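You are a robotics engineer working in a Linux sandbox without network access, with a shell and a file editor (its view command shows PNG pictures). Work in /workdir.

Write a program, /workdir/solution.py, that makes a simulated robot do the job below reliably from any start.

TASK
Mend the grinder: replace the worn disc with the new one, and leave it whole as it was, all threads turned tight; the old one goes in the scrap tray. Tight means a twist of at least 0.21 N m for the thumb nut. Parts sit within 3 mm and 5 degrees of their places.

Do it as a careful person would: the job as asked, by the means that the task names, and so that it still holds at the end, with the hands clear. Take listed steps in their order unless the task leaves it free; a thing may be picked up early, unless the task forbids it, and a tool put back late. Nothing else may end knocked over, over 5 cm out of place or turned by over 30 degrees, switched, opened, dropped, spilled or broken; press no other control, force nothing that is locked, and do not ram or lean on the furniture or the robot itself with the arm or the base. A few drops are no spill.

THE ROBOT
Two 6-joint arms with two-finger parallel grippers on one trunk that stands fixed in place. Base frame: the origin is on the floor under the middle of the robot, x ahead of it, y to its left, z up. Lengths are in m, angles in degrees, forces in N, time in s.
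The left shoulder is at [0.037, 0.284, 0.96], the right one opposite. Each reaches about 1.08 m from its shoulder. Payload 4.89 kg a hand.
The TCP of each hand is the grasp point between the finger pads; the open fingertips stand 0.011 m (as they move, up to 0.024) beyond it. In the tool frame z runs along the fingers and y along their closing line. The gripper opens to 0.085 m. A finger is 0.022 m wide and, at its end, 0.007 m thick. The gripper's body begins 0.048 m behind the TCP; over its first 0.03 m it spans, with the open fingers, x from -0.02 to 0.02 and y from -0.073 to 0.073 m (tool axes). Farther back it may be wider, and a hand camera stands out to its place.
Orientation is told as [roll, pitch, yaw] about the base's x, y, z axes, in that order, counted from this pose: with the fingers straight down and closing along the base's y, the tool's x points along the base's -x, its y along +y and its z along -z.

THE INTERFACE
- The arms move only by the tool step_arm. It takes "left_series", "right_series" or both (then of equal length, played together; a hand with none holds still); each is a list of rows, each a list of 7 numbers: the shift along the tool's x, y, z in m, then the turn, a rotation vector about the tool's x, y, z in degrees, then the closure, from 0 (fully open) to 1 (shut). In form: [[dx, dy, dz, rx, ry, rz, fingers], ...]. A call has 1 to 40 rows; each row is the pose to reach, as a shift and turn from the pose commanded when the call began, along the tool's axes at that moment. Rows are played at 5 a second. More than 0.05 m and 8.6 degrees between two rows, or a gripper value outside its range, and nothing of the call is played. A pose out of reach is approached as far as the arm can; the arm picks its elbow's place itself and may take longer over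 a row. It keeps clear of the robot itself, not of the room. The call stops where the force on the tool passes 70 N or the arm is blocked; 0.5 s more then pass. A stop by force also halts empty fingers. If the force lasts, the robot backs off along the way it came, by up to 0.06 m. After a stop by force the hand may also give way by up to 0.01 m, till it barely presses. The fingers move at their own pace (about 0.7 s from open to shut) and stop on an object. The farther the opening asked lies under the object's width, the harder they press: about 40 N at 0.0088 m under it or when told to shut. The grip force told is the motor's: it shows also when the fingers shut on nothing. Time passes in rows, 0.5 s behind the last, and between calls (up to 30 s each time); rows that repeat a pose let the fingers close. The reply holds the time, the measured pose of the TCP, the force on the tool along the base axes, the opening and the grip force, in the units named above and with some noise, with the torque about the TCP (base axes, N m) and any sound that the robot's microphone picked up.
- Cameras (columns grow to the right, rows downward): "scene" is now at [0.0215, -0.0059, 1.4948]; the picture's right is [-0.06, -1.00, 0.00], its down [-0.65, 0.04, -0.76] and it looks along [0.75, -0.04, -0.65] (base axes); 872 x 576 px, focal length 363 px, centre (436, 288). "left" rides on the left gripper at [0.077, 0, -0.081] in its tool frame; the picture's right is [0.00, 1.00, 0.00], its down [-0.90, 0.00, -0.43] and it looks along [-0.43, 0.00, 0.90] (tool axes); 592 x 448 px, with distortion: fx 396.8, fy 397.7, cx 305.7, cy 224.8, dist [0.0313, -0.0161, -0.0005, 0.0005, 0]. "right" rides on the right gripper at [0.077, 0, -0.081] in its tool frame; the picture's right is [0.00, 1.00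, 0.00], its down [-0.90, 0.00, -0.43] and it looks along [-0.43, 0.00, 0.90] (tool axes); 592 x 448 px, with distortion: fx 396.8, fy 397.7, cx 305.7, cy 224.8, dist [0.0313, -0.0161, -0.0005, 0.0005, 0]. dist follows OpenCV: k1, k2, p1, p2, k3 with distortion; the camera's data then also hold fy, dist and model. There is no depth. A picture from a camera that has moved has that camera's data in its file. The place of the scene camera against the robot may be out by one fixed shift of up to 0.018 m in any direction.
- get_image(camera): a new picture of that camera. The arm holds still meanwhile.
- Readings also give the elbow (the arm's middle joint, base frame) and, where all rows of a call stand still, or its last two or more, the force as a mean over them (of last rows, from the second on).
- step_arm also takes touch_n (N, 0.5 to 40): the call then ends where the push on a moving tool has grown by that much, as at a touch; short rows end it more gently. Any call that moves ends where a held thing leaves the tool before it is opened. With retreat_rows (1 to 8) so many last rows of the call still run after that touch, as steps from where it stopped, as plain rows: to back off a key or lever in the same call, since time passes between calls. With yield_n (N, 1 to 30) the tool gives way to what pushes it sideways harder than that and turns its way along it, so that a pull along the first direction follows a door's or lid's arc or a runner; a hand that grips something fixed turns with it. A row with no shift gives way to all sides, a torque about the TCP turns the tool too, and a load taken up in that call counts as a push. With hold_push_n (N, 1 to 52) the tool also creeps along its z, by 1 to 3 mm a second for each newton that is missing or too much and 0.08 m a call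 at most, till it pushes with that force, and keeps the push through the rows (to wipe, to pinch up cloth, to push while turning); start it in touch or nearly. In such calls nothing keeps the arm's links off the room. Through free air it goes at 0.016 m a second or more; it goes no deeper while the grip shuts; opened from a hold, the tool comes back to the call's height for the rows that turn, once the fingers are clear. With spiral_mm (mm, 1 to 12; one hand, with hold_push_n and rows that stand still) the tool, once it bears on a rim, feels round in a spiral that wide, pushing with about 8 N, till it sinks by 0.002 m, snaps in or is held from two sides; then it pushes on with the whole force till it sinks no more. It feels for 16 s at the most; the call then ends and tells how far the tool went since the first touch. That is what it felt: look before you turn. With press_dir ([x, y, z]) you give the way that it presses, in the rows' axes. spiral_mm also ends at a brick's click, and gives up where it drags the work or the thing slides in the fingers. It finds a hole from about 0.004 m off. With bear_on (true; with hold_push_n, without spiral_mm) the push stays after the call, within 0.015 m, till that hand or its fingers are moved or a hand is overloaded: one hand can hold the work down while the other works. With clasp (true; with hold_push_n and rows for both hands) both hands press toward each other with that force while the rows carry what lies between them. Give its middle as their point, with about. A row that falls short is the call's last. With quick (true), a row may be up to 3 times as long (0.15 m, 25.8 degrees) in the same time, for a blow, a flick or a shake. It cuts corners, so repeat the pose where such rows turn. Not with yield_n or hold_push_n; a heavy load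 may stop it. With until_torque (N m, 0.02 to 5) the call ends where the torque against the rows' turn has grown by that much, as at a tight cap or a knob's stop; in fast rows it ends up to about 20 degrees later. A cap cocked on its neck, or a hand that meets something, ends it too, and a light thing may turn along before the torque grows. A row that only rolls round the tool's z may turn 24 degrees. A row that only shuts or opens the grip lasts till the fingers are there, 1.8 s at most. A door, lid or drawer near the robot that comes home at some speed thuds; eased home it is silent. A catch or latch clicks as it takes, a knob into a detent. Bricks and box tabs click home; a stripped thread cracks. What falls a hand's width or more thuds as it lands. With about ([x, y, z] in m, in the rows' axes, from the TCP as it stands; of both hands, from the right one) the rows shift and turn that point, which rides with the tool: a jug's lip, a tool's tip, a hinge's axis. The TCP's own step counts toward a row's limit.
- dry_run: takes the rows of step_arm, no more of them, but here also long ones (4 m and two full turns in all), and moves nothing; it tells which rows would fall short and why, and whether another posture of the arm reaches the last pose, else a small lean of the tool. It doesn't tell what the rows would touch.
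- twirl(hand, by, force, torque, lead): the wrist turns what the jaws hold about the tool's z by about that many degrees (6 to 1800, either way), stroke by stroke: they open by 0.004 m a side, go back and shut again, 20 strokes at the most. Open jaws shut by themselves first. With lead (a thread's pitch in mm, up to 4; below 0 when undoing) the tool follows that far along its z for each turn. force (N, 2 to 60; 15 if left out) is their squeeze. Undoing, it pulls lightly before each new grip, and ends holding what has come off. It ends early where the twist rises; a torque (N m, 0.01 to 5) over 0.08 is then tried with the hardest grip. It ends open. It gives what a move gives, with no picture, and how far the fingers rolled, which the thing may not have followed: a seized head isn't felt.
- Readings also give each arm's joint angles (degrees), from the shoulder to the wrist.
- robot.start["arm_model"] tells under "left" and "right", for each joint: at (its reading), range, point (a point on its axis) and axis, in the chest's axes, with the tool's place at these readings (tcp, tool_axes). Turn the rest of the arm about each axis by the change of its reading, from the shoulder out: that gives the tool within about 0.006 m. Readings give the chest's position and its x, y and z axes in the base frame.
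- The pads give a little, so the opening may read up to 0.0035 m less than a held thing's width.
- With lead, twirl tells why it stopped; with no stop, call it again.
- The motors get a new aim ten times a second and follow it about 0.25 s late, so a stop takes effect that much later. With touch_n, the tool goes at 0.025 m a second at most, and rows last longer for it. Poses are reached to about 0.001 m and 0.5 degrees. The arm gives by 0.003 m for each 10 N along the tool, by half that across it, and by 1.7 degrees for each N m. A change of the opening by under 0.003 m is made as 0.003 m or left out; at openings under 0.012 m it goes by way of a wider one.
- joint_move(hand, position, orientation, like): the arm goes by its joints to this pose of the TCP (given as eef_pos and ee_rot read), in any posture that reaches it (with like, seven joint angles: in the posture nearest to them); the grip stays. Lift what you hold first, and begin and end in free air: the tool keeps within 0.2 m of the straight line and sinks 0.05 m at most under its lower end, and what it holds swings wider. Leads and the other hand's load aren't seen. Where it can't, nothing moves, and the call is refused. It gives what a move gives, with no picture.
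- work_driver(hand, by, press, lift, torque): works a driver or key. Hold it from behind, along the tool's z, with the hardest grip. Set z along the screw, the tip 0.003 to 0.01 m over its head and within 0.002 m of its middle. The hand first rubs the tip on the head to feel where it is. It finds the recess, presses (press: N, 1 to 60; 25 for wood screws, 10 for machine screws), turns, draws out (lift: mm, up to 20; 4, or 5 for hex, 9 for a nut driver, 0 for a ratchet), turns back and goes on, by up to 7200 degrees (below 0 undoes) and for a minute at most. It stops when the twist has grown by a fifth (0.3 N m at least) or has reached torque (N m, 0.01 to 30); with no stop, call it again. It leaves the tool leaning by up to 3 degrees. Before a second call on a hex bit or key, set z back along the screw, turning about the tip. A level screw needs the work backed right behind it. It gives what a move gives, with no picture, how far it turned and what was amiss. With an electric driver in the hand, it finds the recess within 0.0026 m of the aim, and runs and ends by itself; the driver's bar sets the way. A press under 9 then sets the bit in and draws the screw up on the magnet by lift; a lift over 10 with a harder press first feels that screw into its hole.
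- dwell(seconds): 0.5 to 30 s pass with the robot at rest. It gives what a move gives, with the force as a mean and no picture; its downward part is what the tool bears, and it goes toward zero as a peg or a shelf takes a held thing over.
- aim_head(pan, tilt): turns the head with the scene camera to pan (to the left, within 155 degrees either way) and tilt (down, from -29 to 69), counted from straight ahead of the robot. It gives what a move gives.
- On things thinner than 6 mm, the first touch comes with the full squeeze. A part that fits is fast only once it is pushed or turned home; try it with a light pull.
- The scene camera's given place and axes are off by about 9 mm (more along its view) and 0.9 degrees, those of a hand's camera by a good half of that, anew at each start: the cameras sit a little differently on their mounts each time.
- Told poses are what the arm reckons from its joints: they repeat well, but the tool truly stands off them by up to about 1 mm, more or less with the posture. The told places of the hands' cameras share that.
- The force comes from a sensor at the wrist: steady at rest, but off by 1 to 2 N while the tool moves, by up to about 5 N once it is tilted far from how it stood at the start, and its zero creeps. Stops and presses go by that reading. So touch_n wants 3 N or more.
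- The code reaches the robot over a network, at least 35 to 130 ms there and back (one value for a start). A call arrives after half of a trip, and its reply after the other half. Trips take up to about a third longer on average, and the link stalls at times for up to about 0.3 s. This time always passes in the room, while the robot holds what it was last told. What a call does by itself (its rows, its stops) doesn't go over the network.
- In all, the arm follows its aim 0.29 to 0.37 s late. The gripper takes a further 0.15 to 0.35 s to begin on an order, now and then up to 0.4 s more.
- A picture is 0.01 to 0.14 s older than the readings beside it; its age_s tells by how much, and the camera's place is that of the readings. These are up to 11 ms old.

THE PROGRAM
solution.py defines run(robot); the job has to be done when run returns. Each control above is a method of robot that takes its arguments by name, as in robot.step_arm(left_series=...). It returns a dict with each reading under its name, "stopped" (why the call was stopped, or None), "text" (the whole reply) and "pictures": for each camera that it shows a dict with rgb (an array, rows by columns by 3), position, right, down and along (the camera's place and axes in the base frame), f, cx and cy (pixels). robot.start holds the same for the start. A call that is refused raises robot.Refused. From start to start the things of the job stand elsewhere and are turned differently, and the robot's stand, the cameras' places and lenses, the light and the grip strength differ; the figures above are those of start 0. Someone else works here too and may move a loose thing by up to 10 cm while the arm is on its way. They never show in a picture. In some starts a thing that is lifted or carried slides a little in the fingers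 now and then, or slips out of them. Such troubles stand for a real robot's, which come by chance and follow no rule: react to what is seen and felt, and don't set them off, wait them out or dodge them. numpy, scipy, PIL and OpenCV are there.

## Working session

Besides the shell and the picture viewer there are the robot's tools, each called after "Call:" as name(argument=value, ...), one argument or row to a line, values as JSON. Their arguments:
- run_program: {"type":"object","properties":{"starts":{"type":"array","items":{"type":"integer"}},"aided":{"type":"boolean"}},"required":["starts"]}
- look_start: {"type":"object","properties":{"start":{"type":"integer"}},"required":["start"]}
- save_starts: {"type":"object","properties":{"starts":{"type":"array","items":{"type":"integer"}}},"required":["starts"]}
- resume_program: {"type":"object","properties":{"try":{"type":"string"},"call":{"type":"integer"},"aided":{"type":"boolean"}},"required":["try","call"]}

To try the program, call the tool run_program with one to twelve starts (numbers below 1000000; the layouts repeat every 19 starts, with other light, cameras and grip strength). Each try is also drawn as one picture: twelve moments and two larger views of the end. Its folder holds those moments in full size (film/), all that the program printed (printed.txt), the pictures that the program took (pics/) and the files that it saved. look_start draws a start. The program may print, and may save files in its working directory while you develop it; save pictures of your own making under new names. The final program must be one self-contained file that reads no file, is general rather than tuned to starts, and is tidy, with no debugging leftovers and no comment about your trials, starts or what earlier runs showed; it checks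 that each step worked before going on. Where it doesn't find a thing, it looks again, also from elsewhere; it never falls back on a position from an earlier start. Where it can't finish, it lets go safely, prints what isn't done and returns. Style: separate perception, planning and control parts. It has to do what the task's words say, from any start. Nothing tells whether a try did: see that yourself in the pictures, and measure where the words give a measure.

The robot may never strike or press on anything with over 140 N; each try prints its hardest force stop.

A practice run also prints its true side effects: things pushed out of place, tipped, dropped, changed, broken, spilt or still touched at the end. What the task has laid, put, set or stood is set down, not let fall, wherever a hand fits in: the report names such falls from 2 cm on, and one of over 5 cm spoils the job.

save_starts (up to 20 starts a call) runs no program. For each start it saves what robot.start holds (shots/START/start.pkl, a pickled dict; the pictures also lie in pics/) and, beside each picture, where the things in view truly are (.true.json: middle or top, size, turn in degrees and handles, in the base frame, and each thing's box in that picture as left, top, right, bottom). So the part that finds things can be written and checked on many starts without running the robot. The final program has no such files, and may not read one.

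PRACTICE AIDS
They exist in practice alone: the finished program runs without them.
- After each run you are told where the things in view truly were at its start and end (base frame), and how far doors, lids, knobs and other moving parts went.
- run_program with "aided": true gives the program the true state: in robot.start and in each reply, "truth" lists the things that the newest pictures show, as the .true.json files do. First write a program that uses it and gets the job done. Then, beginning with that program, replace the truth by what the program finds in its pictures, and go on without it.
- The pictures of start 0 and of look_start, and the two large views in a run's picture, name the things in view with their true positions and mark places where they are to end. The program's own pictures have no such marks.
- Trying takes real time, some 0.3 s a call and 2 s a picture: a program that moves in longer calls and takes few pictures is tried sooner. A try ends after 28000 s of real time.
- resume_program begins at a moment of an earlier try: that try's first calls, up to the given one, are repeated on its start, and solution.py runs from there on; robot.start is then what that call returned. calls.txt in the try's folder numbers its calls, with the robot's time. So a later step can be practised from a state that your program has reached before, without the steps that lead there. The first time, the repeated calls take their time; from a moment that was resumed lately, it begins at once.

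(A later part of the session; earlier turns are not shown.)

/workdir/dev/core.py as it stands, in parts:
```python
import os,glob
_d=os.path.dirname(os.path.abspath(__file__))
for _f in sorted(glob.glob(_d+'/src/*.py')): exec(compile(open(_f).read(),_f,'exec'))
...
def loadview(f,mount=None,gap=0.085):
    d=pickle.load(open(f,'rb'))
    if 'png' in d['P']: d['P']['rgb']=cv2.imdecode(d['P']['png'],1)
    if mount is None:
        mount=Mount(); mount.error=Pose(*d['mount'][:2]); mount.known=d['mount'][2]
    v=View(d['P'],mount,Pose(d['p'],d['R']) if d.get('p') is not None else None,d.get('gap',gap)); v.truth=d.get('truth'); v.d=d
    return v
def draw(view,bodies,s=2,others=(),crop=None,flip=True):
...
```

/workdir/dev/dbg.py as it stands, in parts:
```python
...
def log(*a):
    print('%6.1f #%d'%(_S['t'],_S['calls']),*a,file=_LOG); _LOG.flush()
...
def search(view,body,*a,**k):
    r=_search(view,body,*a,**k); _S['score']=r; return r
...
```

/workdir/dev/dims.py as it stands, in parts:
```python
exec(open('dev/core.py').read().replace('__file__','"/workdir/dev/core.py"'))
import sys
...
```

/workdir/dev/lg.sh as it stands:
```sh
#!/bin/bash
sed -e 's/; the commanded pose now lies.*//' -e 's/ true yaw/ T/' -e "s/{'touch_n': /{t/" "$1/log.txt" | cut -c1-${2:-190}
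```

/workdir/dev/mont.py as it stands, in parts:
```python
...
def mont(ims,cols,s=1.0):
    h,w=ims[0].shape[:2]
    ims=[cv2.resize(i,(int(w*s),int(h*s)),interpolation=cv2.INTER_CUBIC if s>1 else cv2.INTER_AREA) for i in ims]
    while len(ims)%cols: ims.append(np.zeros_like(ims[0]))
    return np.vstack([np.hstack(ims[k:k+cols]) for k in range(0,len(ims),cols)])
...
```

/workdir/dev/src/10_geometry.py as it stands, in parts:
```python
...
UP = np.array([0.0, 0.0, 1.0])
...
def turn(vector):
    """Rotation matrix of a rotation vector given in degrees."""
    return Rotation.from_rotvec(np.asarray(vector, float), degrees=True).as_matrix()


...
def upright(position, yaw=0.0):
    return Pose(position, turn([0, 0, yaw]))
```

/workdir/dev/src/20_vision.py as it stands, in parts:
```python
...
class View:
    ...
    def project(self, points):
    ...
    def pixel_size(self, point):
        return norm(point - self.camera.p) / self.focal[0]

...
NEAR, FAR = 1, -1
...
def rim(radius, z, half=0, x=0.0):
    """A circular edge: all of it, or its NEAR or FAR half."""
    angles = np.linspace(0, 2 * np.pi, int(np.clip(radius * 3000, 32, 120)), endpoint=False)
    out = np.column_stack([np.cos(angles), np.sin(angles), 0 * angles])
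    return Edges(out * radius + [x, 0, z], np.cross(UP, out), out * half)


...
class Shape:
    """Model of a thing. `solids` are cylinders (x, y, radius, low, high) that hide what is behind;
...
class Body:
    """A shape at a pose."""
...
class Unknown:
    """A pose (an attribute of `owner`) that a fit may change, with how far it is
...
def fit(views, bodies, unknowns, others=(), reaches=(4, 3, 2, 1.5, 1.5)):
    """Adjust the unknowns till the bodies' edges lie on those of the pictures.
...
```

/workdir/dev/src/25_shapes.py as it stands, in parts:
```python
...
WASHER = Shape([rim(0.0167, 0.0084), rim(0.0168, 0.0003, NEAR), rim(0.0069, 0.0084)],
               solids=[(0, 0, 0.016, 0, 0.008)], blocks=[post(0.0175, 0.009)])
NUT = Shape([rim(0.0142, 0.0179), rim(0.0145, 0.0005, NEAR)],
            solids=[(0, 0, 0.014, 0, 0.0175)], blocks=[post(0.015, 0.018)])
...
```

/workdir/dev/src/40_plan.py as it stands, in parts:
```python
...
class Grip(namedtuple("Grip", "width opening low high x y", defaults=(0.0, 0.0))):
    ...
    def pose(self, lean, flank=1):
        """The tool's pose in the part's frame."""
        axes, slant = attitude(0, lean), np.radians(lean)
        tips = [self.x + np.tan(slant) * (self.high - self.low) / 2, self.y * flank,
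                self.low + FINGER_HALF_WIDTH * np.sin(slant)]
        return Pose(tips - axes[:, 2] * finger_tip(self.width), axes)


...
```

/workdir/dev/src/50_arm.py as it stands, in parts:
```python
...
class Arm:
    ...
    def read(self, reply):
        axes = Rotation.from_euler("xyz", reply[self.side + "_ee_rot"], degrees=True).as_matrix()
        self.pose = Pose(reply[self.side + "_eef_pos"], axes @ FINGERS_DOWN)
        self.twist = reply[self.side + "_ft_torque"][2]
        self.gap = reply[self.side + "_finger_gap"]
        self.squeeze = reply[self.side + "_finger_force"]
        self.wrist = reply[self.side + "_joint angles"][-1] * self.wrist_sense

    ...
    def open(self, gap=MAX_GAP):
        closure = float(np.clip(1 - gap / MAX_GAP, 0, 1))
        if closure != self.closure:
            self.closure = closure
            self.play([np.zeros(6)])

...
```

```bash
cd /workdir; cat /tmp/top.txt | cut -c1-100 | tail -12; for s in 1 3 7; do echo == $s; dev/lg.sh runs/020_start$s 220| sed -n '/mount clamp/,$p' | grep -v "free_hand\|TRUTH scene\|MISHAP in mount\| pick \| seat \|-> clamp\| lower " | head -24; done
```

```text
  429 root      20   0   21676  15948   5548 S   0.4   0.4   0:45.28 python3.13
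 3607 agent     20   0   19748  16004   8696 S   0.3   0.4   0:00.76 python3.13
 3608 agent     20   0   19448  15712   8696 S   0.3   0.4   0:00.74 python3.13
 3619 agent     20   0   19532  15820   8720 S   0.3   0.4   0:00.74 python3.13
 3624 agent     20   0  599192 219300  51820 S   0.3   5.4   0:10.47 python3.13
 3627 agent     20   0   19848  16148   8744 S   0.3   0.4   0:00.74 python3.13
 3647 agent     20   0   19508  15876   8808 S   0.3   0.4   0:00.70 python3.13
 3616 agent     20   0  617004 236548  51188 S   0.3   5.8   0:10.06 python3.13
 3630 agent     20   0  586924 206896  51676 S   0.3   5.1   0:09.69 python3.13
 3394 root      20   0       0      0      0 I   0.2   0.0   0:00.95 kworker/1+
 3523 root      20   0       0      0      0 I   0.1   0.0   0:00.16 kworker/0+

== 1
 407.4 #210 mount clamp washer
 412.7 #212   detect v57 True score 0.71 clamp washer p[920.5 419.4 739.9] yaw -0.2 tilt 0.0 s0.82 | err [-0.5 -0.6  0.4] T -90.0 tilt 0 0.2s
 419.7 #217   held v58 True clamp washer p[920.7 419.  740.3] yaw 0.1 tilt 1.3 s0.61 | err [-0.4 -0.  -0.2] T -90.0 tilt 0 change [ 0.1 -0.1  0.9] [-0.  -1.3 -0. ] 0.6s
 421.4 #218   -> left lean 0 yaw 0 goal [849.8  99.5 825.8] yaw 0
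 426.1 #220   held v59 True clamp washer p[849.3  99.3 860. ] yaw 0.1 tilt 0.3 s0.68 | err [-0.7 -0.7  0.5] T -90.0 tilt 2 change [-0.1 -0.   0.2] [-0.  -0.4 -0. ] 0.9s
 431.7 #222    . left [850.3  99.  851.4] gap 0.0353 F [0.4, 0.1, 0.9] {t4.0} row 12 (left hand): touch
 431.7 #222   -> high 1.0
 435.9 #226   detect v60 True score 0.64 clamp washer p[848.4  99.  828.8] yaw 0.1 tilt 0.0 s0.76 | err [-1.6  0.   2.3] T -90.0 tilt 0 0.1s
 435.9 #228    TRUTH left new disc [850, 100, 814] y137.0 t0; clamp washer [850, 99, 831] y-90.0 t0; worn disc [867, -143, 756] y-105.0 t0; lap scrap [866, -145, 744] y-100.0 tNone; scrap tray [866, -145, 754] y-100.0 t0
 435.9 #228 mount clamp washer
 438.2 #230   detect v61 True score 0.63 clamp washer p[848.5  99.1 828.7] yaw 0.1 tilt 0.0 s0.72 | err [-1.5  0.1  2.2] T -90.0 tilt 0 0.2s
 443.7 #234   held v62 True clamp washer p[848.4  99.2 828.4] yaw -0.4 tilt 0.6 s0.73 | err [-1.7  0.2  1.9] T -90.0 tilt 0 change [ 0.4 -0.1 -0.6] [ 0.  -0.9 -0. ] 0.0s
 445.7 #235   -> left lean 0 yaw 0 goal [849.8  99.5 825.8] yaw 0
 447.1 #237   held v63 True clamp washer p[848.6 100.  863.9] yaw -0.3 tilt 4.1 s0.78 | err [-2.7  0.   5.4] T -90.0 tilt 1 change [-0.5 -0.   2.9] [-0. -4.  0.] 0.1s
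 451.3 #239    . left [851.7  99.5 858.3] gap 0.0353 F [0.4, 0.3, -0.3] {t4.0} row 10 (left hand): touch
 451.3 #239   -> high 9.2
 456.2 #240    . left [849.4  99.8 854.7] gap 0.0353 F [0.8, -0.2, 1.2] {'hold_push_n': 6, 'spiral_mm': 4} row 5 (left hand): it sank and bears again, or is held from two sides; the commanded pose is now th ['the left to
 460.4 #241    . left [850.6  99.4 854.7] gap 0.0353 F [0.1, 0.4, 1.0] {'hold_push_n': 6, 'spiral_mm': 4} row 5 (left hand): it sank and bears again, or is held from two sides; the commanded pose is now th ['the left too
 465.0 #242    . left [849.3  99.5 854.6] gap 0.0353 F [1.4, 0.5, 0.8] {'hold_push_n': 6, 'spiral_mm': 4} row 5 (left hand): it sank and bears again, or is held from two sides; the commanded pose is now th ['the left too
 468.2 #245   held v64 True clamp washer p[850.1  99.5 861.3] yaw 0.1 tilt 1.6 s0.84 | err [-2.  -0.5  4.8] T -90.0 tilt 1 change [ 0.1 -0.   0.1] [-0.  -1.8 -0. ] 0.0s
 472.2 #247    . left [852.2  99.6 858.1] gap 0.0353 F [0.5, 0.2, -0.1] {t4.0} row 10 (left hand): touch
 472.2 #247   -> high 9.1
 477.8 #248    . left [850.4  99.2 854.2] gap 0.0353 F [1.2, 0.9, 1.9] {'hold_push_n': 6, 'spiral_mm': 4} row 5 (left hand): it sank and bears again, or is held from two sides; the commanded pose is now th ['the left too
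 495.1 #249    . left [850.6  99.6 853.7] gap 0.0353 F [9.2, 0.8, 3.5] {'hold_push_n': 6, 'spiral_mm': 4}  ['the left tool went since the first touch: [0.0003, 0.0003, -0.0005]']
== 3
 430.5 #214 mount clamp washer
 436.7 #216   detect v58 True score 0.67 clamp washer p[698.7 459.5 739.7] yaw -0.2 tilt 0.0 s0.76 | err [-0.3 -0.5  0.2] T -90.0 tilt 0 0.2s
 444.2 #221   held v59 True clamp washer p[699.3 459.5 739.4] yaw 0.1 tilt 0.7 s0.59 | err [ 0.3 -0.5 -1.1] T -90.0 tilt 0 change [ 0.5 -0.2 -0.3] [-0.   0.4  0. ] 0.8s
 446.3 #222   -> left lean 0 yaw -0 goal [799.7  49.4 825.3] yaw -0
 452.0 #224   held v60 True clamp washer p[797.5  49.1 862. ] yaw 0.2 tilt 0.2 s0.75 | err [-1.5 -0.9  1.5] T -90.0 tilt 0 change [-1.6 -0.3  2.2] [ 0.1 -0.2 -0. ] 0.1s
 456.8 #226    . left [800.3  49.6 851.3] gap 0.0352 F [-0.2, 0.1, 1.5] {t4.0} row 12 (left hand): touch
 456.8 #226   -> high 2.2
 461.6 #227    . left [799.3  49.3 851.3] gap 0.0352 F [0.6, -0.4, 0.2] {'hold_push_n': 6, 'spiral_mm': 4} row 5 (left hand): it sank and bears again, or is held from two sides; the commanded pose is now th ['the left to
 466.8 #228    . left [800.3  49.5 851.2] gap 0.0352 F [-0.1, 0.3, 0.6] {'hold_push_n': 6, 'spiral_mm': 4} row 5 (left hand): it sank and bears again, or is held from two sides; the commanded pose is now th ['the left to
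 471.7 #229    . left [799.4  49.4 851.2] gap 0.0352 F [0.5, -0.2, 0.5] {'hold_push_n': 6, 'spiral_mm': 4} row 5 (left hand): it sank and bears again, or is held from two sides; the commanded pose is now th ['the left to
 475.2 #232   held v61 True clamp washer p[799.4  49.3 860. ] yaw -0.2 tilt 0.7 s0.77 | err [-0.7 -0.8  0.5] T -91.0 tilt 1 change [ 0.3 -0.  -0.5] [ 0.1 -0.7  0. ] 0.0s
 479.6 #234    . left [801.1  49.5 855.1] gap 0.0352 F [-0.4, -0.4, -1.1] {t4.0} row 11 (left hand): touch
 479.6 #234   -> high 5.5
 484.6 #235    . left [799.5  49.5 851.3] gap 0.0352 F [1.0, -1.2, -0.2] {'hold_push_n': 6, 'spiral_mm': 4} row 5 (left hand): it sank and bears again, or is held from two sides; the commanded pose is now th ['the left t
 488.9 #239   detect v62 True score 0.61 clamp washer p[797.9  49.2 828.5] yaw 0.1 tilt 0.0 s0.75 | err [-1.1 -0.8  2. ] T -90.0 tilt 0 0.1s
 488.9 #241    TRUTH left new disc [801, 50, 814] y-133.0 t0; clamp washer [799, 50, 831] y-90.0 t0; splash guard [800, -432, 760] y-134.0 t0; thumb nut [679, 230, 749] y-72.0 t0; worn disc [716, -195, 756] y-90.0 t0; la
 488.9 #241 mount clamp washer
 491.2 #243   detect v63 True score 0.64 clamp washer p[797.9  49.2 828.4] yaw 0.1 tilt 0.0 s0.84 | err [-1.1 -0.8  1.9] T -90.0 tilt 0 0.1s
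 497.7 #247   held v64 True clamp washer p[794.7  49.8 832.1] yaw 0.1 tilt 2.4 s0.77 | err [-5.1 -0.2  5.6] T -91.0 tilt 0 change [-2.9  0.1  3. ] [-0.   2.4 -0. ] 0.2s
 499.7 #248   -> left lean 0 yaw -0 goal [799.7  49.4 825.3] yaw -0
 501.3 #250   held v65 True clamp washer p[800.2  49.9 860.7] yaw 0.1 tilt 2.3 s0.76 | err [-3.6 -0.1  5.2] T -91.0 tilt 2 change [ 0.9  0.  -0.6] [-0.  2.  0.] 0.0s
 504.3 #252    . left [799.2  49.  873.1] gap 0.0352 F [-0.4, -0.1, -0.6] {t4.0} row 4 (left hand): touch
 504.3 #252   -> high 24.3
 507.7 #253    . left [798.4  49.  858.2] gap 0.0352 F [0.2, -0.3, 0.0] {'hold_push_n': 6, 'spiral_mm': 4} row 5 (left hand): it sank and bears again, or is held from two sides; the commanded pose is now th ['the left to
== 7
 442.7 #226 mount clamp washer
 446.8 #228   detect v62 True score 0.66 clamp washer p[679.7  69.7 739.6] yaw -0.1 tilt 0.0 s0.62 | err [-0.3 -0.3  0.1] T -90.0 tilt 0 0.2s
 454.1 #234    TRUTH right new disc [800, -100, 814] y173.0 t0; clamp washer [626, 58, 744] y-87.0 t0; splash guard [749, 308, 760] y-92.0 t0; worn disc [843, -335, 756] y-90.0 t0; lap scrap [843, -335, 744] y-76.0 tNone
 459.0 #237 mount clamp washer
 461.5 #239   detect v63 False score 0.11 clamp washer p[679.3  70.  740. ] yaw 0.2 tilt 0.2 s0.62 | err [53.3 12.   0.5] T -87.0 tilt 0 0.2s
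 461.5 #239 hunt clamp washer
 477.3 #242   detect v64 True score 0.79 clamp washer p[625.9  57.8 739.5] yaw 0.2 tilt 0.0 s0.96 | err [-0.1 -0.2  0. ] T -87.0 tilt 0 1.2s
 493.9 #245   detect v65 True score 0.63 clamp washer p[626.2  57.5 739.4] yaw 0.2 tilt 0.0 s0.60 | err [ 0.2 -0.5 -0.1] T -87.0 tilt 0 0.2s
 500.1 #249   held v66 True clamp washer p[626.2  57.2 740.7] yaw -0.0 tilt 1.6 s0.67 | err [0.1 0.2 0.2] T -86.0 tilt 0 change [-0.4 -0.2  0.7] [ 0.1 -1.4  0. ] 0.9s
 502.2 #250   -> right lean 0 yaw 0 goal [ 800.8 -100.   825.7] yaw 0
 505.9 #252   held v67 True clamp washer p[ 801.5 -100.8  860.6] yaw 0.1 tilt 0.6 s0.68 | err [0.5 0.2 1.1] T -86.0 tilt 1 change [ 0.1 -0.2  0. ] [ 0.1 -0.3 -0. ] 0.8s
 511.5 #254    . right [ 801.9 -100.1  851.7] gap 0.0352 F [-0.5, 0.1, 0.8] {t4.0} row 12 (right hand): touch
 511.5 #254   -> high 1.0
 515.6 #258   detect v68 True score 0.58 clamp washer p[ 799.6 -100.1  829.5] yaw 0.1 tilt 0.0 s0.71 | err [-0.4 -0.1  3. ] T -86.0 tilt 0 0.1s
 515.6 #260    TRUTH right new disc [800, -100, 814] y173.0 t0; clamp washer [800, -100, 831] y-86.0 t0; splash guard [749, 308, 760] y-92.0 t0; worn disc [843, -335, 756] y-90.0 t0; lap scrap [843, -335, 744] y-76.0 tNo
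 515.6 #260 mount clamp washer
 517.9 #262   detect v69 True score 0.57 clamp washer p[ 799.5 -100.   829.4] yaw 0.1 tilt 0.0 s0.68 | err [-0.5  0.   2.9] T -86.0 tilt 0 0.2s
 523.6 #265    . right [799.7 -99.8 859.2] gap 0.0076 F [-0.6, -0.3, 1.4] {} row 1 (right hand): the held thing left the tool; the commanded pose is now the measured one 
 523.6 #267    TRUTH right new disc [800, -100, 814] y173.0 t0; clamp washer [800, -99, 831] y-79.0 t0; splash guard [749, 308, 760] y-92.0 t0; worn disc [843, -335, 756] y-90.0 t0; lap scrap [843, -335, 744] y-76.0 tNon
 524.8 #268    . right [799.7 -99.8 859.2] gap 0.0076 F [-1.2, -1.1, 1.7] {t4.0} row 2 (right hand): touch
 529.1 #271 mount clamp washer
 531.3 #273   detect v70 True score 0.58 clamp washer p[798.1 -98.9 833.5] yaw -0.2 tilt 0.4 s0.53 | err [-2.   0.1  7. ] T -79.0 tilt 0 0.2s
 537.0 #278    TRUTH right new disc [800, -100, 814] y173.0 t0; clamp washer [800, -100, 831] y-79.0 t0; splash guard [749, 308, 760] y-92.0 t0; worn disc [843, -335, 756] y-90.0 t0; lap scrap [843, -335, 744] y-76.0 tNo
 538.2 #279    . right [798.2 -99.6 859.3] gap 0.0076 F [-0.3, -0.5, 1.4] {t4.0} row 2 (right hand): touch
```

```bash
cd /workdir; dev/lg.sh runs/020_start5 250| sed -n '/mount new/,$p' | grep -v "free_hand\|MISHAP in mount\| pick \| seat \|-> clamp\| lower " | head -12; echo; dev/lg.sh runs/020_start6 330| grep -B7 -A8 "stopped on its way" | head -30; echo;  dev/lg.sh runs/020_start6 250| sed -n '/mount new/,/mount clamp/p' | grep -v "free_hand\|MISHAP in mount\| pick \| seat \|-> clamp\| lower " | head -20
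```

```text
 394.0 #198 mount new disc
 407.9 #201   detect v54 True score 0.81 new disc p[864.5 209.6 739.7] yaw 0.1 tilt 0.0 s0.99 | err [-0.5 -0.4 -0.3] T -22.0 tilt 0 0.1s
 415.4 #206    TRUTH scene new disc [865, 210, 752] y-22.0 t0; splash guard [741, 371, 760] y-88.0 t0; drip feeder [829, -516, 771] y-90.0 t0; thumb nut [693, 200, 749] y-76.0 t0; worn disc [783, -277, 756] y-90.0 t0; lap scrap [783, -276, 744] y-69.
 415.4 #207    TRUTH left new disc [865, 210, 752] y-22.0 t0; splash guard [741, 371, 760] y-88.0 t0; drip feeder [829, -516, 771] y-90.0 t0; thumb nut [693, 200, 749] y-76.0 t0; worn disc [783, -277, 756] y-90.0 t0; lap scrap [783, -276, 744] y-69.0
 416.6 #208    . left [865.1 209.8 772.2] gap 0.0365 F [1.1, -0.7, 0.8] {t4.0} row 2 (left hand): touch
 420.6 #211 mount new disc
 422.5 #213   detect v55 True score 0.81 new disc p[864.8 209.5 739.7] yaw 0.0 tilt 0.1 s0.98 | err [-0.2 -0.5 -0.3] T -22.0 tilt 0 0.1s
 428.1 #217    TRUTH scene new disc [865, 210, 752] y-22.0 t0; splash guard [741, 371, 760] y-88.0 t0; drip feeder [829, -516, 771] y-90.0 t0; thumb nut [693, 200, 749] y-76.0 t0; worn disc [783, -277, 756] y-90.0 t0; lap scrap [783, -276, 744] y-69.
 428.1 #218    TRUTH left new disc [865, 210, 752] y-22.0 t0; splash guard [741, 371, 760] y-88.0 t0; drip feeder [829, -516, 771] y-90.0 t0; thumb nut [693, 200, 749] y-76.0 t0; worn disc [783, -277, 756] y-90.0 t0; lap scrap [783, -276, 744] y-69.0
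 429.3 #219    . left [864.7 209.8 773.1] gap 0.0365 F [0.7, -0.5, 1.3] {t4.0} row 2 (left hand): touch
 433.3 #222 mount new disc
 435.2 #224   detect v56 True score 0.81 new disc p[864.6 209.5 739.7] yaw -0.1 tilt 0.1 s0.99 | err [-0.4 -0.6 -0.3] T -22.0 tilt 0 0.1s

 398.9 #212 mount new disc
 398.9 #212 pick new disc 
 403.2 #214   detect v62 True score 0.84 new disc p[860.  218.7 739.4] yaw 0.2 tilt 0.0 s1.00 | err [ 0.  -0.3 -0.6] T -39.0 tilt 0 0.1s
 411.2 #219   held v63 True new disc p[859.7 219.6 739.7] yaw 0.1 tilt 0.1 s0.96 | err [-0.3 -0.4 -0.3] T -39.0 tilt 0 change [ 0.  -0.1  0.6] [ 0.1 -0.4 -0. ] 0.0s
 412.4 #220   -> left lean 0 yaw 0 goal [800.1  -0.2 801.2] yaw 0
 412.4 #220 seat [800.1  -0.2 801.2]
 414.0 #221    . left [841.7 150.7 847.2] gap 0.0077 F [-0.6, -0.4, -0.3] {} row 5 (left hand): the held thing left the tool; the commanded pose is now the measured one 
 414.0 #221   MISHAP in seat the left arm was stopped on its way
 414.0 #221   MISHAP in mount the left arm was stopped on its way
 414.0 #222    TRUTH scene new disc [857, 203, 752] y-37.0 t0; clamp washer [681, -400, 744] y-96.0 t0; splash guard [722, -542, 760] y-78.0 t0; drip feeder [842, -446, 771] y-90.0 t0; thumb nut [679, 179, 749] y-116.0 t0; worn disc [764, -218, 756] y-90.0 t0; lap scrap [761, -218, 744] y-81.0 tNone; scrap tray [761, -218, 754] 
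 414.0 #223    TRUTH left new disc [857, 203, 752] y-37.0 t0; clamp washer [681, -400, 744] y-96.0 t0; splash guard [722, -542, 760] y-78.0 t0; drip feeder [842, -446, 771] y-90.0 t0; thumb nut [679, 179, 749] y-116.0 t0; worn disc [764, -218, 756] y-90.0 t0; lap scrap [761, -218, 744] y-81.0 tNone; scrap tray [761, -218, 754] y
 414.0 #223 free_hand
 418.3 #224    . left [841.9 150.9 771.1] gap 0.0 F [-0.2, -0.6, 0.6] {t4.0} row 18 (left hand): touch
 422.8 #227 study_spindle left  0.0005
 452.2 #244   -> mount [-0.9 -1.9 -2.9] [0.12, -0.24, -0.08] grinder [800.1  -0.3 801.2] yaw 0.19
 452.2 #244 mount new disc
 452.2 #244 pick new disc 

 398.9 #212 mount new disc
 403.2 #214   detect v62 True score 0.84 new disc p[860.  218.7 739.4] yaw 0.2 tilt 0.0 s1.00 | err [ 0.  -0.3 -0.6] T -39.0 tilt 0 0.1s
 411.2 #219   held v63 True new disc p[859.7 219.6 739.7] yaw 0.1 tilt 0.1 s0.96 | err [-0.3 -0.4 -0.3] T -39.0 tilt 0 change [ 0.  -0.1  0.6] [ 0.1 -0.4 -0. ] 0.0s
 412.4 #220   -> left lean 0 yaw 0 goal [800.1  -0.2 801.2] yaw 0
 414.0 #221    . left [841.7 150.7 847.2] gap 0.0077 F [-0.6, -0.4, -0.3] {} row 5 (left hand): the held thing left the tool; the commanded pose is now the measured one 
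 414.0 #222    TRUTH scene new disc [857, 203, 752] y-37.0 t0; clamp washer [681, -400, 744] y-96.0 t0; splash guard [722, -542, 760] y-78.0 t0; drip feeder [842, -446, 771] y-90.0 t0; thumb nut [679, 179, 749] y-116.0 t0; worn disc [764, -218, 756] 
 414.0 #223    TRUTH left new disc [857, 203, 752] y-37.0 t0; clamp washer [681, -400, 744] y-96.0 t0; splash guard [722, -542, 760] y-78.0 t0; drip feeder [842, -446, 771] y-90.0 t0; thumb nut [679, 179, 749] y-116.0 t0; worn disc [764, -218, 756] y
 418.3 #224    . left [841.9 150.9 771.1] gap 0.0 F [-0.2, -0.6, 0.6] {t4.0} row 18 (left hand): touch
 422.8 #227 study_spindle left  0.0005
 452.2 #244   -> mount [-0.9 -1.9 -2.9] [0.12, -0.24, -0.08] grinder [800.1  -0.3 801.2] yaw 0.19
 452.2 #244 mount new disc
 455.7 #246   detect v72 False score 0.08 new disc p[841.8 150.8 739. ] yaw -0.0 tilt 0.2 s0.96 | err [-16.2 -59.2  -1. ] T -41.0 tilt 0 0.1s
 455.7 #246 hunt new disc
 458.2 #248   detect v73 True score 0.84 new disc p[858.2 209.9 739.2] yaw -0.0 tilt 0.0 s1.00 | err [ 0.2 -0.1 -0.8] T -41.0 tilt 0 0.3s
 461.3 #250   detect v74 True score 0.83 new disc p[858.3 209.5 739.3] yaw -0.0 tilt 0.0 s0.99 | err [ 0.3 -0.5 -0.7] T -41.0 tilt 0 0.1s
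 468.9 #255    TRUTH scene new disc [794, 210, 752] y-40.0 t0; clamp washer [681, -400, 744] y-96.0 t0; splash guard [722, -542, 760] y-78.0 t0; drip feeder [842, -446, 771] y-90.0 t0; thumb nut [679, 179, 749] y-116.0 t0; worn disc [764, -218, 756] 
 468.9 #256    TRUTH left new disc [794, 210, 752] y-40.0 t0; clamp washer [681, -400, 744] y-96.0 t0; splash guard [722, -542, 760] y-78.0 t0; drip feeder [842, -446, 771] y-90.0 t0; thumb nut [679, 179, 749] y-116.0 t0; worn disc [764, -218, 756] y
 473.6 #259 study_spindle left  0.0005
 503.6 #276   -> mount [-0.6 -2.5 -2.7] [-0.01, -0.28, -0.1] grinder [800.1  -0.3 801.2] yaw 0.19
 503.6 #276 mount new disc
```

```bash
cd /workdir; cat > dev/held.py <<'E'
import re,sys,glob,numpy as np
np.set_printoptions(precision=1,suppress=True)
num=lambda s:np.array(s.split(),float)
from collections import defaultdict
D=defaultdict(list)
for f in sorted(sum([glob.glob(f'runs/{a}_start*/log.txt') for a in sys.argv[1:]],[])):
    for l in open(f):
        m=re.search(r'held v(\d+) (\w+) ([a-z ]+) p\[(.*?)\] yaw (\S+) tilt (\S+) s(\S+) \| err \[(.*?)\] true yaw (\S+) tilt (\S+) change \[(.*?)\] \[(.*?)\]',l)
        if m:
            e,c,r=num(m[8]),num(m[11]),num(m[12]); D[m[3]].append(np.r_[e,float(m[7])])
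            if (np.abs(c).max()>1.8 or np.abs(r).max()>3.5 or m[2]=='False' or np.abs(e).max()>2):
                print(f[5:-8],'v'+m[1],m[2][0],m[3],'s',m[7],'err',e,'tilt',m[6],m[10],'change',c,r)
for k,v in D.items(): v=np.array(v); print(k,len(v),'mean',v.mean(0)[:3],'sd',v.std(0)[:3],'supp %.2f min %.2f'%(v[:,3].mean(),v[:,3].min()))
E
python3 dev/held.py 018 019 020 | grep -v "v[6-9].* clamp"; grep -h "gap 0.03[5-9]" runs/020*/log.txt | sed 's/.*gap \([0-9.]*\).*/\1/' | sort | uniq -c | tr '\n' ' '; grep -h "twist" runs/020*/log.txt | head -3
```

```text
018_start0 v46 T clamp washer s 0.70 err [-1.1 -1.3  2.2] tilt 0.4 0 change [-2.6 -0.4  2.5] [0.1 0.5 0. ]
020_start1 v44 T clamp washer s 0.65 err [ 0.7 -0.2 -1.3] tilt 3.9 0 change [ 0.9 -0.2 -1. ] [ 0.  -3.8  0. ]
020_start1 v45 T clamp washer s 0.69 err [-0.2 -0.2 -0.4] tilt 5.4 4 change [-1.6 -0.   0.8] [ 0.   5.4 -0. ]
020_start3 v46 T clamp washer s 0.73 err [ 0.9 -0.2 -3.1] tilt 7.4 3 change [-0.1  0.1 -1.7] [-0.   7.3 -0. ]
020_start5 v17 T drip feeder s 0.73 err [0.2 0.3 2.4] tilt 1.7 2 change [-1.3  0.3  2.6] [ 0.1  0.6 -0. ]
020_start5 v18 T drip feeder s 0.76 err [1.  0.1 1.7] tilt 4.1 4 change [ 1.2 -0.  -4.3] [-0.1 -3.9 -0. ]
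020_start5 v41 T thumb nut s 0.82 err [-1.9  0.5  4.1] tilt 0.6 0 change [-0.  -0.1  3.2] [ 0.   0.7 -0. ]
020_start5 v42 T thumb nut s 0.73 err [-2.  -0.3  3.4] tilt 0.1 0 change [ 0.1 -0.  -0.3] [ 0.  0. -0.]
020_start6 v100 T clamp washer s 0.78 err [-2.8  0.9  3.8] tilt 5.0 2 change [ 2.5  0.1 -1.2] [ 0.  -5.3 -0. ]
020_start7 v18 T drip feeder s 0.97 err [ 1.2 -0.4  0.8] tilt 2.0 2 change [ 0.  -0.1 -2.4] [-0.  -1.9 -0. ]
drip feeder 24 mean [-0.1 -0.4  0.3] sd [0.6 0.5 0.8] supp 0.81 min 0.73
splash guard 24 mean [ 0.  -0.3  0.6] sd [0.4 0.5 0.6] supp 0.95 min 0.82
thumb nut 24 mean [ 0.  -0.2  0.1] sd [0.7 0.4 1.2] supp 0.90 min 0.73
clamp washer 57 mean [-0.9 -0.1  1.3] sd [1.5 0.5 2.4] supp 0.70 min 0.55
worn disc 16 mean [-0.1 -0.   0.1] sd [0.5 0.5 0.6] supp 0.85 min 0.77
new disc 15 mean [-0.2 -0.3  0.1] sd [0.5 0.3 0.4] supp 0.93 min 0.89
      1 0.0351      37 0.0352      29 0.0353       6 0.0365       2 0.0369       1 0.0391       1 0.0392       3 0.0395       5 0.0396       1 0.0397 
```

```bash
cd /workdir; cat > /tmp/t4.py <<'E'
exec(open('dev/core.py').read().replace('__file__','"/workdir/dev/core.py"'))
import sys
sys.path.insert(0,'dev'); from mont import mont
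ims=[]
for r,n,name in (('020_start5',41,'thumb nut'),('020_start5',42,'thumb nut'),('019_start0',72,'thumb nut'),('019_start2',62,'thumb nut'),('020_start1',45,'clamp washer'),('020_start3',46,'clamp washer'),('020_start3',60,'clamp washer'),('020_start7',67,'clamp washer')):
        v=loadview(f'runs/{r}/v{n:03d}.pkl'); t=[t for t in v.truth if t['name']==name][0]
        p=np.array(t['centre'])
        c=v.project(p); w=int(0.046/v.pixel_size(p))
        im=cv2.getRectSubPix(v.rgb[:,:,::-1].copy(),(w,w),tuple(map(float,c)))
        ims.append(cv2.resize(im,(450,450),interpolation=cv2.INTER_CUBIC)[::-1,::-1].copy())
cv2.imwrite('/tmp/m3.png',mont(ims,4))
E
python3 /tmp/t4.py; cat dev/dims.py
```

```text
exec(open('dev/core.py').read().replace('__file__','"/workdir/dev/core.py"'))
import sys
sys.path.insert(0,'dev'); from mont import mont
MM=pickle.load(open('dev/MM.pkl','rb'))
def M(s,side):
    m=Mount(); m.error=Pose(*MM[(s,side)]); m.known=True; return m
mL,mR=M(0,'left'),M(0,'right')
sets={'washer':(mL,WASHER,(.619,0,.74)),'nut':(mL,NUT,(.661,.17,.74)),'feeder':(mL,FEEDER,(.669,.34,.74)),'disc':(mL,NEW_DISC,(.82,.23,.74)),'bare':(mL,BARE_GRINDER,(.8,0,.802)),'worn':(mR,WORN_DISC,(.773,-.21,.744)),'guard':(mR,GUARD,(.72,-.415,.74))}
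D={}
for k,(m,S,p) in sets.items():
    vs=[loadview(f,m) for f in sorted(glob.glob(f'runs/016_start0/{k}?.pkl'))]
    D[k]=(vs,Body(S,Pose(p)))
def joint(names,m):
    # shared mount, one body per set
    global Matches
    class Multi(Matches):
        def __init__(s,view,body,others,reach):
            if view.owner is not body:
                s.view,s.body=view,body; s.local=np.zeros((0,3)); s.normals=np.zeros((0,2)); s.targets=np.zeros((0,2)); s.weights=np.zeros(0)
            else: M0.__init__(s,view,body,[],reach)
    M0=Matches; Matches=Multi
    for n in names:
        for v in D[n][0]: v.owner=D[n][1]
    fit([v for n in names for v in D[n][0]],[D[n][1] for n in names],[Unknown(m,[.003]*3+[.4]*3,'error')]+[Unknown(D[n][1],[.003,.003,.0001,0,0,3 if n=='feeder' else 0]) for n in names],reaches=(8,5,4,3,2,1.5))
    Matches=M0
    print(np.round(m.error.p*1e3,2),np.round(turn_vector(m.error.R),2),[(n,np.round(D[n][1].pose.p*1e3,1),round(D[n][1].support,2)) for n in names])
joint(['washer','nut','feeder','disc','bare'],mL); joint(['worn','guard'],mR)
def rzmap(vs,body,rs,zs,half=0):
    a=np.linspace(0,2*np.pi,90,endpoint=False); out=np.column_stack([np.cos(a),np.sin(a),0*a])
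    acc=np.zeros((len(zs),len(rs)))
    for v in vs:
        sm=v.lab
        gx=cv2.Sobel(sm,cv2.CV_32F,1,0,scale=1/8); gy=cv2.Sobel(sm,cv2.CV_32F,0,1,scale=1/8)
        e=v.camera.p-body.pose.p; keep=np.ones(len(a),bool) if not half else (out@e*half>0.01)
        o=out[keep]
        for i,z in enumerate(zs):
            P=body.pose.p+o[None]*rs[:,None,None]+[0,0,z]
            px=v.project(P); t=v.project(P+np.cross(UP,o)*1e-4)-px; t/=np.linalg.norm(t,axis=2,keepdims=True)
            g=np.linalg.norm(v.sample(gx,px)*t[...,1:]-v.sample(gy,px)*t[...,:1],axis=2)
            ok=v.inside(px)&v.unhidden[v.cells(px)]
            acc[i]+=((g/(g+4))*ok).sum(1)/np.maximum(ok.sum(1),1)
    return acc/len(vs)
def peaks(name,r0,z0,half=0,w=0.003):
    rs=np.arange(r0-w,r0+w,0.0001); zs=np.arange(z0-w,z0+w,0.0001)
    m=rzmap(*D[name],rs,zs,half); d=cv2.dilate(m,np.ones((7,7)))
    pk=sorted([(round(m[i,j],2),round(rs[j]*1e3,1),round(zs[i]*1e3,1)) for i,j in zip(*np.nonzero((m==d)&(m>0.6*m.max())))],reverse=True)[:4]
    print(name,r0,z0,half,[tuple(map(float,p)) for p in pk])
    im=cv2.applyColorMap(np.uint8(255*m[::-1]/m.max()),cv2.COLORMAP_INFERNO); im=cv2.resize(im,(200,200)); cv2.putText(im,'%s %g %g %d'%(name,r0*1e3,z0*1e3,half),(2,12),0,0.42,(255,255,255)); return im
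ims=[peaks(*a) for a in [('washer',.0175,.009,-1),('washer',.0175,.009,1),('washer',.0175,0,1),('washer',.007,.009,-1),('washer',.007,.009,1),('nut',.0143,.018,0),('nut',.015,0,1),('feeder',.016,.061,0),('feeder',.016,.052,1),('feeder',.023,.002,1),('feeder',.023,.046,-1),
('disc',.05,.007,-1),('disc',.05,.007,1),('disc',.05,0,1),('disc',.0195,.024,-1),('disc',.0195,.024,1),('disc',.0195,.007,1),('disc',.007,.024,-1),('disc',.007,.024,1),
('worn',.05,.007,-1),('worn',.05,.007,1),('worn',.05,0,1),('worn',.0195,.024,0),('worn',.0195,.007,1),('worn',.007,.024,0),
('bare',.08,.006,-1),('bare',.08,.006,1),('bare',.076,.006,-1),('bare',.076,.006,1),('bare',.022,0,0),('bare',.003,.045,0),('bare',.076,-.012,-1),('bare',.08,-.012,1),('guard',.0455,.04,0),('guard',.0805,.0085,0),('guard',.047,.026,1)]]
cv2.imwrite('/tmp/m2.png',mont(ims,9))
```

View /tmp/m3.png

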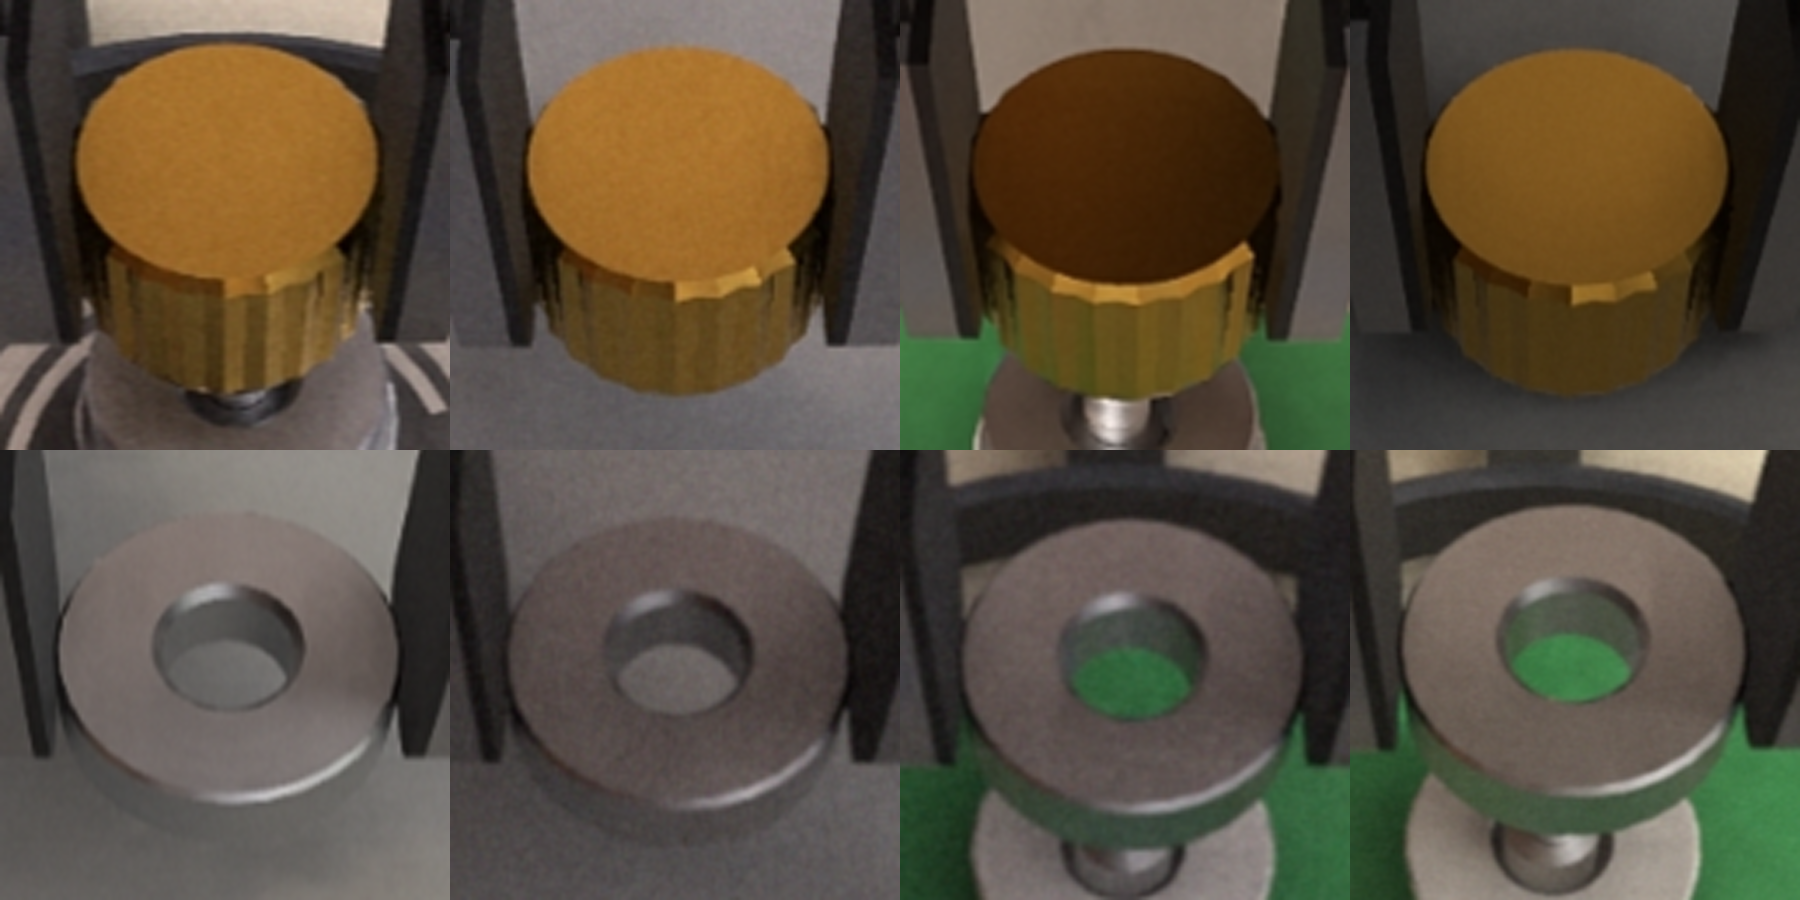

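```bash
cd /workdir; cat > dev/data.py <<'E'
exec(open('/workdir/dev/core.py').read().replace('__file__','"/workdir/dev/core.py"'))
import re,sys,time
sys.path.insert(0,'/workdir/dev'); from mont import mont
np.set_printoptions(precision=1,suppress=True,linewidth=200)
num=lambda s:np.array(s.split(),float)
H={'drip feeder':0.0305,'splash guard':0.02,'thumb nut':0.009,'clamp washer':0.0045,'scrap tray':0.014}
def cases(kind,name,runs):
    for f in sorted(sum([glob.glob(f'/workdir/runs/{a}_start*/log.txt') for a in runs],[])):
        dz=0
        for l in open(f):
            m=re.search(r'-> mount .* grinder \[(.*?)\]',l)
            if m: dz=num(m[1])[2]/1e3-.802
            m=re.search(kind+r' v(\d+) (\w+) (?:score \S+ )?'+name+r' p\[(.*?)\] yaw (\S+) tilt (\S+) s(\S+) \| err \[(.*?)\] true yaw (\S+) tilt (\S+)',l)
            if m:
                p=(num(m[3])-num(m[7]))/1e3
                if name=='clamp washer' and abs(p[2]-.8265)<1e-4: p[2]=.826
                if name=='clamp washer' and abs(p[2]-.7395)<1e-4: p[2]=.74
                yield f[:-7]+'v%03d.pkl'%int(m[1]),p+[0,0,dz],float(m[4]),float(m[9]) if m[9]!='None' else 0
E
cat > /tmp/t5.py <<'E'
exec(open('/workdir/dev/data.py').read())
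name=sys.argv[1]
C=list(cases('held',name,['018','019','020']))
V=[(loadview(f),p,t) for f,p,y,t in C]
def side(r,z,half,lo):
    e=rim(r,z,half); return e
def ev(tag,S,reaches=(4,3,2,1.5,1.5),show=False):
    E=[];ims=[]
    for v,p,t in V:
        b=Body(S,upright(p,v.tool.yaw+180))
        fit([v],[b],[Unknown(b,[.002,.0004,.002,.5,3,0])],(),reaches)
        d=turn([0,0,-v.tool.yaw-180])@(b.pose.p+b.pose.R[:,2]*H[name]-UP*H[name]-p)
        E.append(np.r_[d*1e3,b.pose.tilt-t,b.support]); 
        if show and len(ims)<12: ims.append(draw(v,[b],3,crop=400))
    E=np.array(E); print(tag,len(E),'mean',E.mean(0)[:4],'sd',E.std(0)[:4],'max',np.abs(E).max(0)[:4],'supp %.2f %.2f'%(E[:,4].mean(),E[:,4].min()))
    if show: cv2.imwrite('/tmp/m3.png',mont(ims,4))
    return E
if name=='clamp washer':
    so=[(0,0,.016,0,.008)]
    ev('old',WASHER)
    for c in (.0005,.0007,.0009,.0011):
      for h in (.0063,.0066):
        ev('c%g h%g'%(c,h),Shape([rim(.0175-c,.009),rim(.0175,.009-c,NEAR),rim(.0175,c,NEAR),rim(h+c,.009),rim(h,.009-c,FAR)],so))
    for r in (.0167,.0169,.0171):
        ev('single %g'%r,Shape([rim(r,.0087),rim(.0175,.0008,NEAR),rim(.007,.0087)],so))
else:
    so=[(0,0,.014,0,.0175)]
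    E=ev('old',NUT); print(E[:,2])
    for r in (.0138,.014,.0142):
        ev('top %g'%r,Shape([rim(r,.018),rim(.0147,.0005,NEAR)],so))
        ev('two %g'%r,Shape([rim(r,.018),rim(.0147,.017,NEAR),rim(.0147,.0005,NEAR)],so))
E
python3 /tmp/t5.py 'clamp washer' & python3 /tmp/t5.py 'thumb nut' > /tmp/o2; wait; cat /tmp/o2
```

```text
old 57 mean [-0.  -0.1  0.3 -0. ] sd [0.4 0.2 0.7 1.5] max [1.1 0.5 1.4 4.9] supp 0.64 0.35
c0.0005 h0.0063 57 mean [ 0.8 -0.1 -1.1  0.4] sd [0.7 0.2 1.1 1. ] max [2.4 0.6 3.1 3.8] supp 0.66 0.50
c0.0005 h0.0066 57 mean [ 0.7 -0.1 -1.   0.2] sd [0.6 0.2 1.  1. ] max [2.4 0.5 3.1 2.5] supp 0.66 0.30
c0.0007 h0.0063 57 mean [ 0.8 -0.2 -1.   0.1] sd [0.5 0.4 0.9 0.9] max [1.9 0.9 2.6 3.2] supp 0.71 0.40
c0.0007 h0.0066 57 mean [ 0.9 -0.1 -1.   0. ] sd [0.5 0.4 0.7 0.8] max [1.9 0.8 2.4 2.6] supp 0.81 0.44
c0.0009 h0.0063 57 mean [ 0.4 -0.1 -0.3 -0.1] sd [0.5 0.4 0.6 0.9] max [1.4 0.8 1.4 3.6] supp 0.80 0.44
c0.0009 h0.0066 57 mean [ 0.6 -0.1 -0.6 -0. ] sd [0.4 0.4 0.6 0.8] max [1.6 0.9 1.8 2.9] supp 0.83 0.45
c0.0011 h0.0063 57 mean [ 0.  -0.1  0.3 -0.1] sd [0.4 0.4 0.5 0.9] max [1.1 0.9 1.6 2.5] supp 0.75 0.43
c0.0011 h0.0066 57 mean [ 0.3 -0.1 -0.2 -0.1] sd [0.4 0.4 0.6 1.4] max [1.2 0.7 1.5 3.9] supp 0.67 0.47
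single 0.0167 57 mean [ 0.3 -0.1 -0.  -0.1] sd [0.5 0.3 0.8 1.1] max [1.5 0.6 1.9 3.2] supp 0.68 0.54
single 0.0169 57 mean [ 0.3 -0.1 -0.2  0.1] sd [0.6 0.2 0.8 1.2] max [1.9 0.5 2.  3.4] supp 0.66 0.47
single 0.0171 57 mean [ 0.4 -0.  -0.4  0.2] sd [0.5 0.2 0.6 1.2] max [1.5 0.5 1.5 3.3] supp 0.66 0.40
old 24 mean [ 0.2 -0.2  0.2  1. ] sd [0.4 0.2 0.5 1.5] max [0.9 0.5 1.  3.4] supp 0.81 0.49
[-0.1  0.6  0.3  0.3  0.7 -0.1  0.1  0.4  0.5 -0.1  0.4  0.3  1.   0.4  0.2  0.2  0.1 -0.5 -0.7 -0.7  0.8 -0.1  0.9  0.9]
top 0.0138 24 mean [ 0.2 -0.2  0.5  0.6] sd [0.4 0.3 0.5 0.4] max [1.1 0.7 1.5 1. ] supp 0.94 0.71
two 0.0138 24 mean [ 0.2 -0.2  0.5  0.7] sd [0.4 0.3 0.5 0.4] max [1.1 0.7 1.5 1.1] supp 0.84 0.57
top 0.014 24 mean [ 0.5 -0.2  0.1  0.2] sd [0.4 0.3 0.4 0.8] max [1.3 0.8 1.  3.8] supp 0.94 0.62
two 0.014 24 mean [ 0.5 -0.2  0.1  0.2] sd [0.4 0.3 0.5 0.8] max [1.2 0.8 1.  3.8] supp 0.78 0.55
top 0.0142 24 mean [ 0.7 -0.2 -0.3  0.4] sd [0.4 0.2 0.5 1.3] max [1.6 0.5 1.4 3.5] supp 0.86 0.50
two 0.0142 24 mean [ 0.7 -0.2 -0.3  0.3] sd [0.4 0.2 0.5 1.2] max [1.6 0.6 1.4 3.5] supp 0.66 0.47
```

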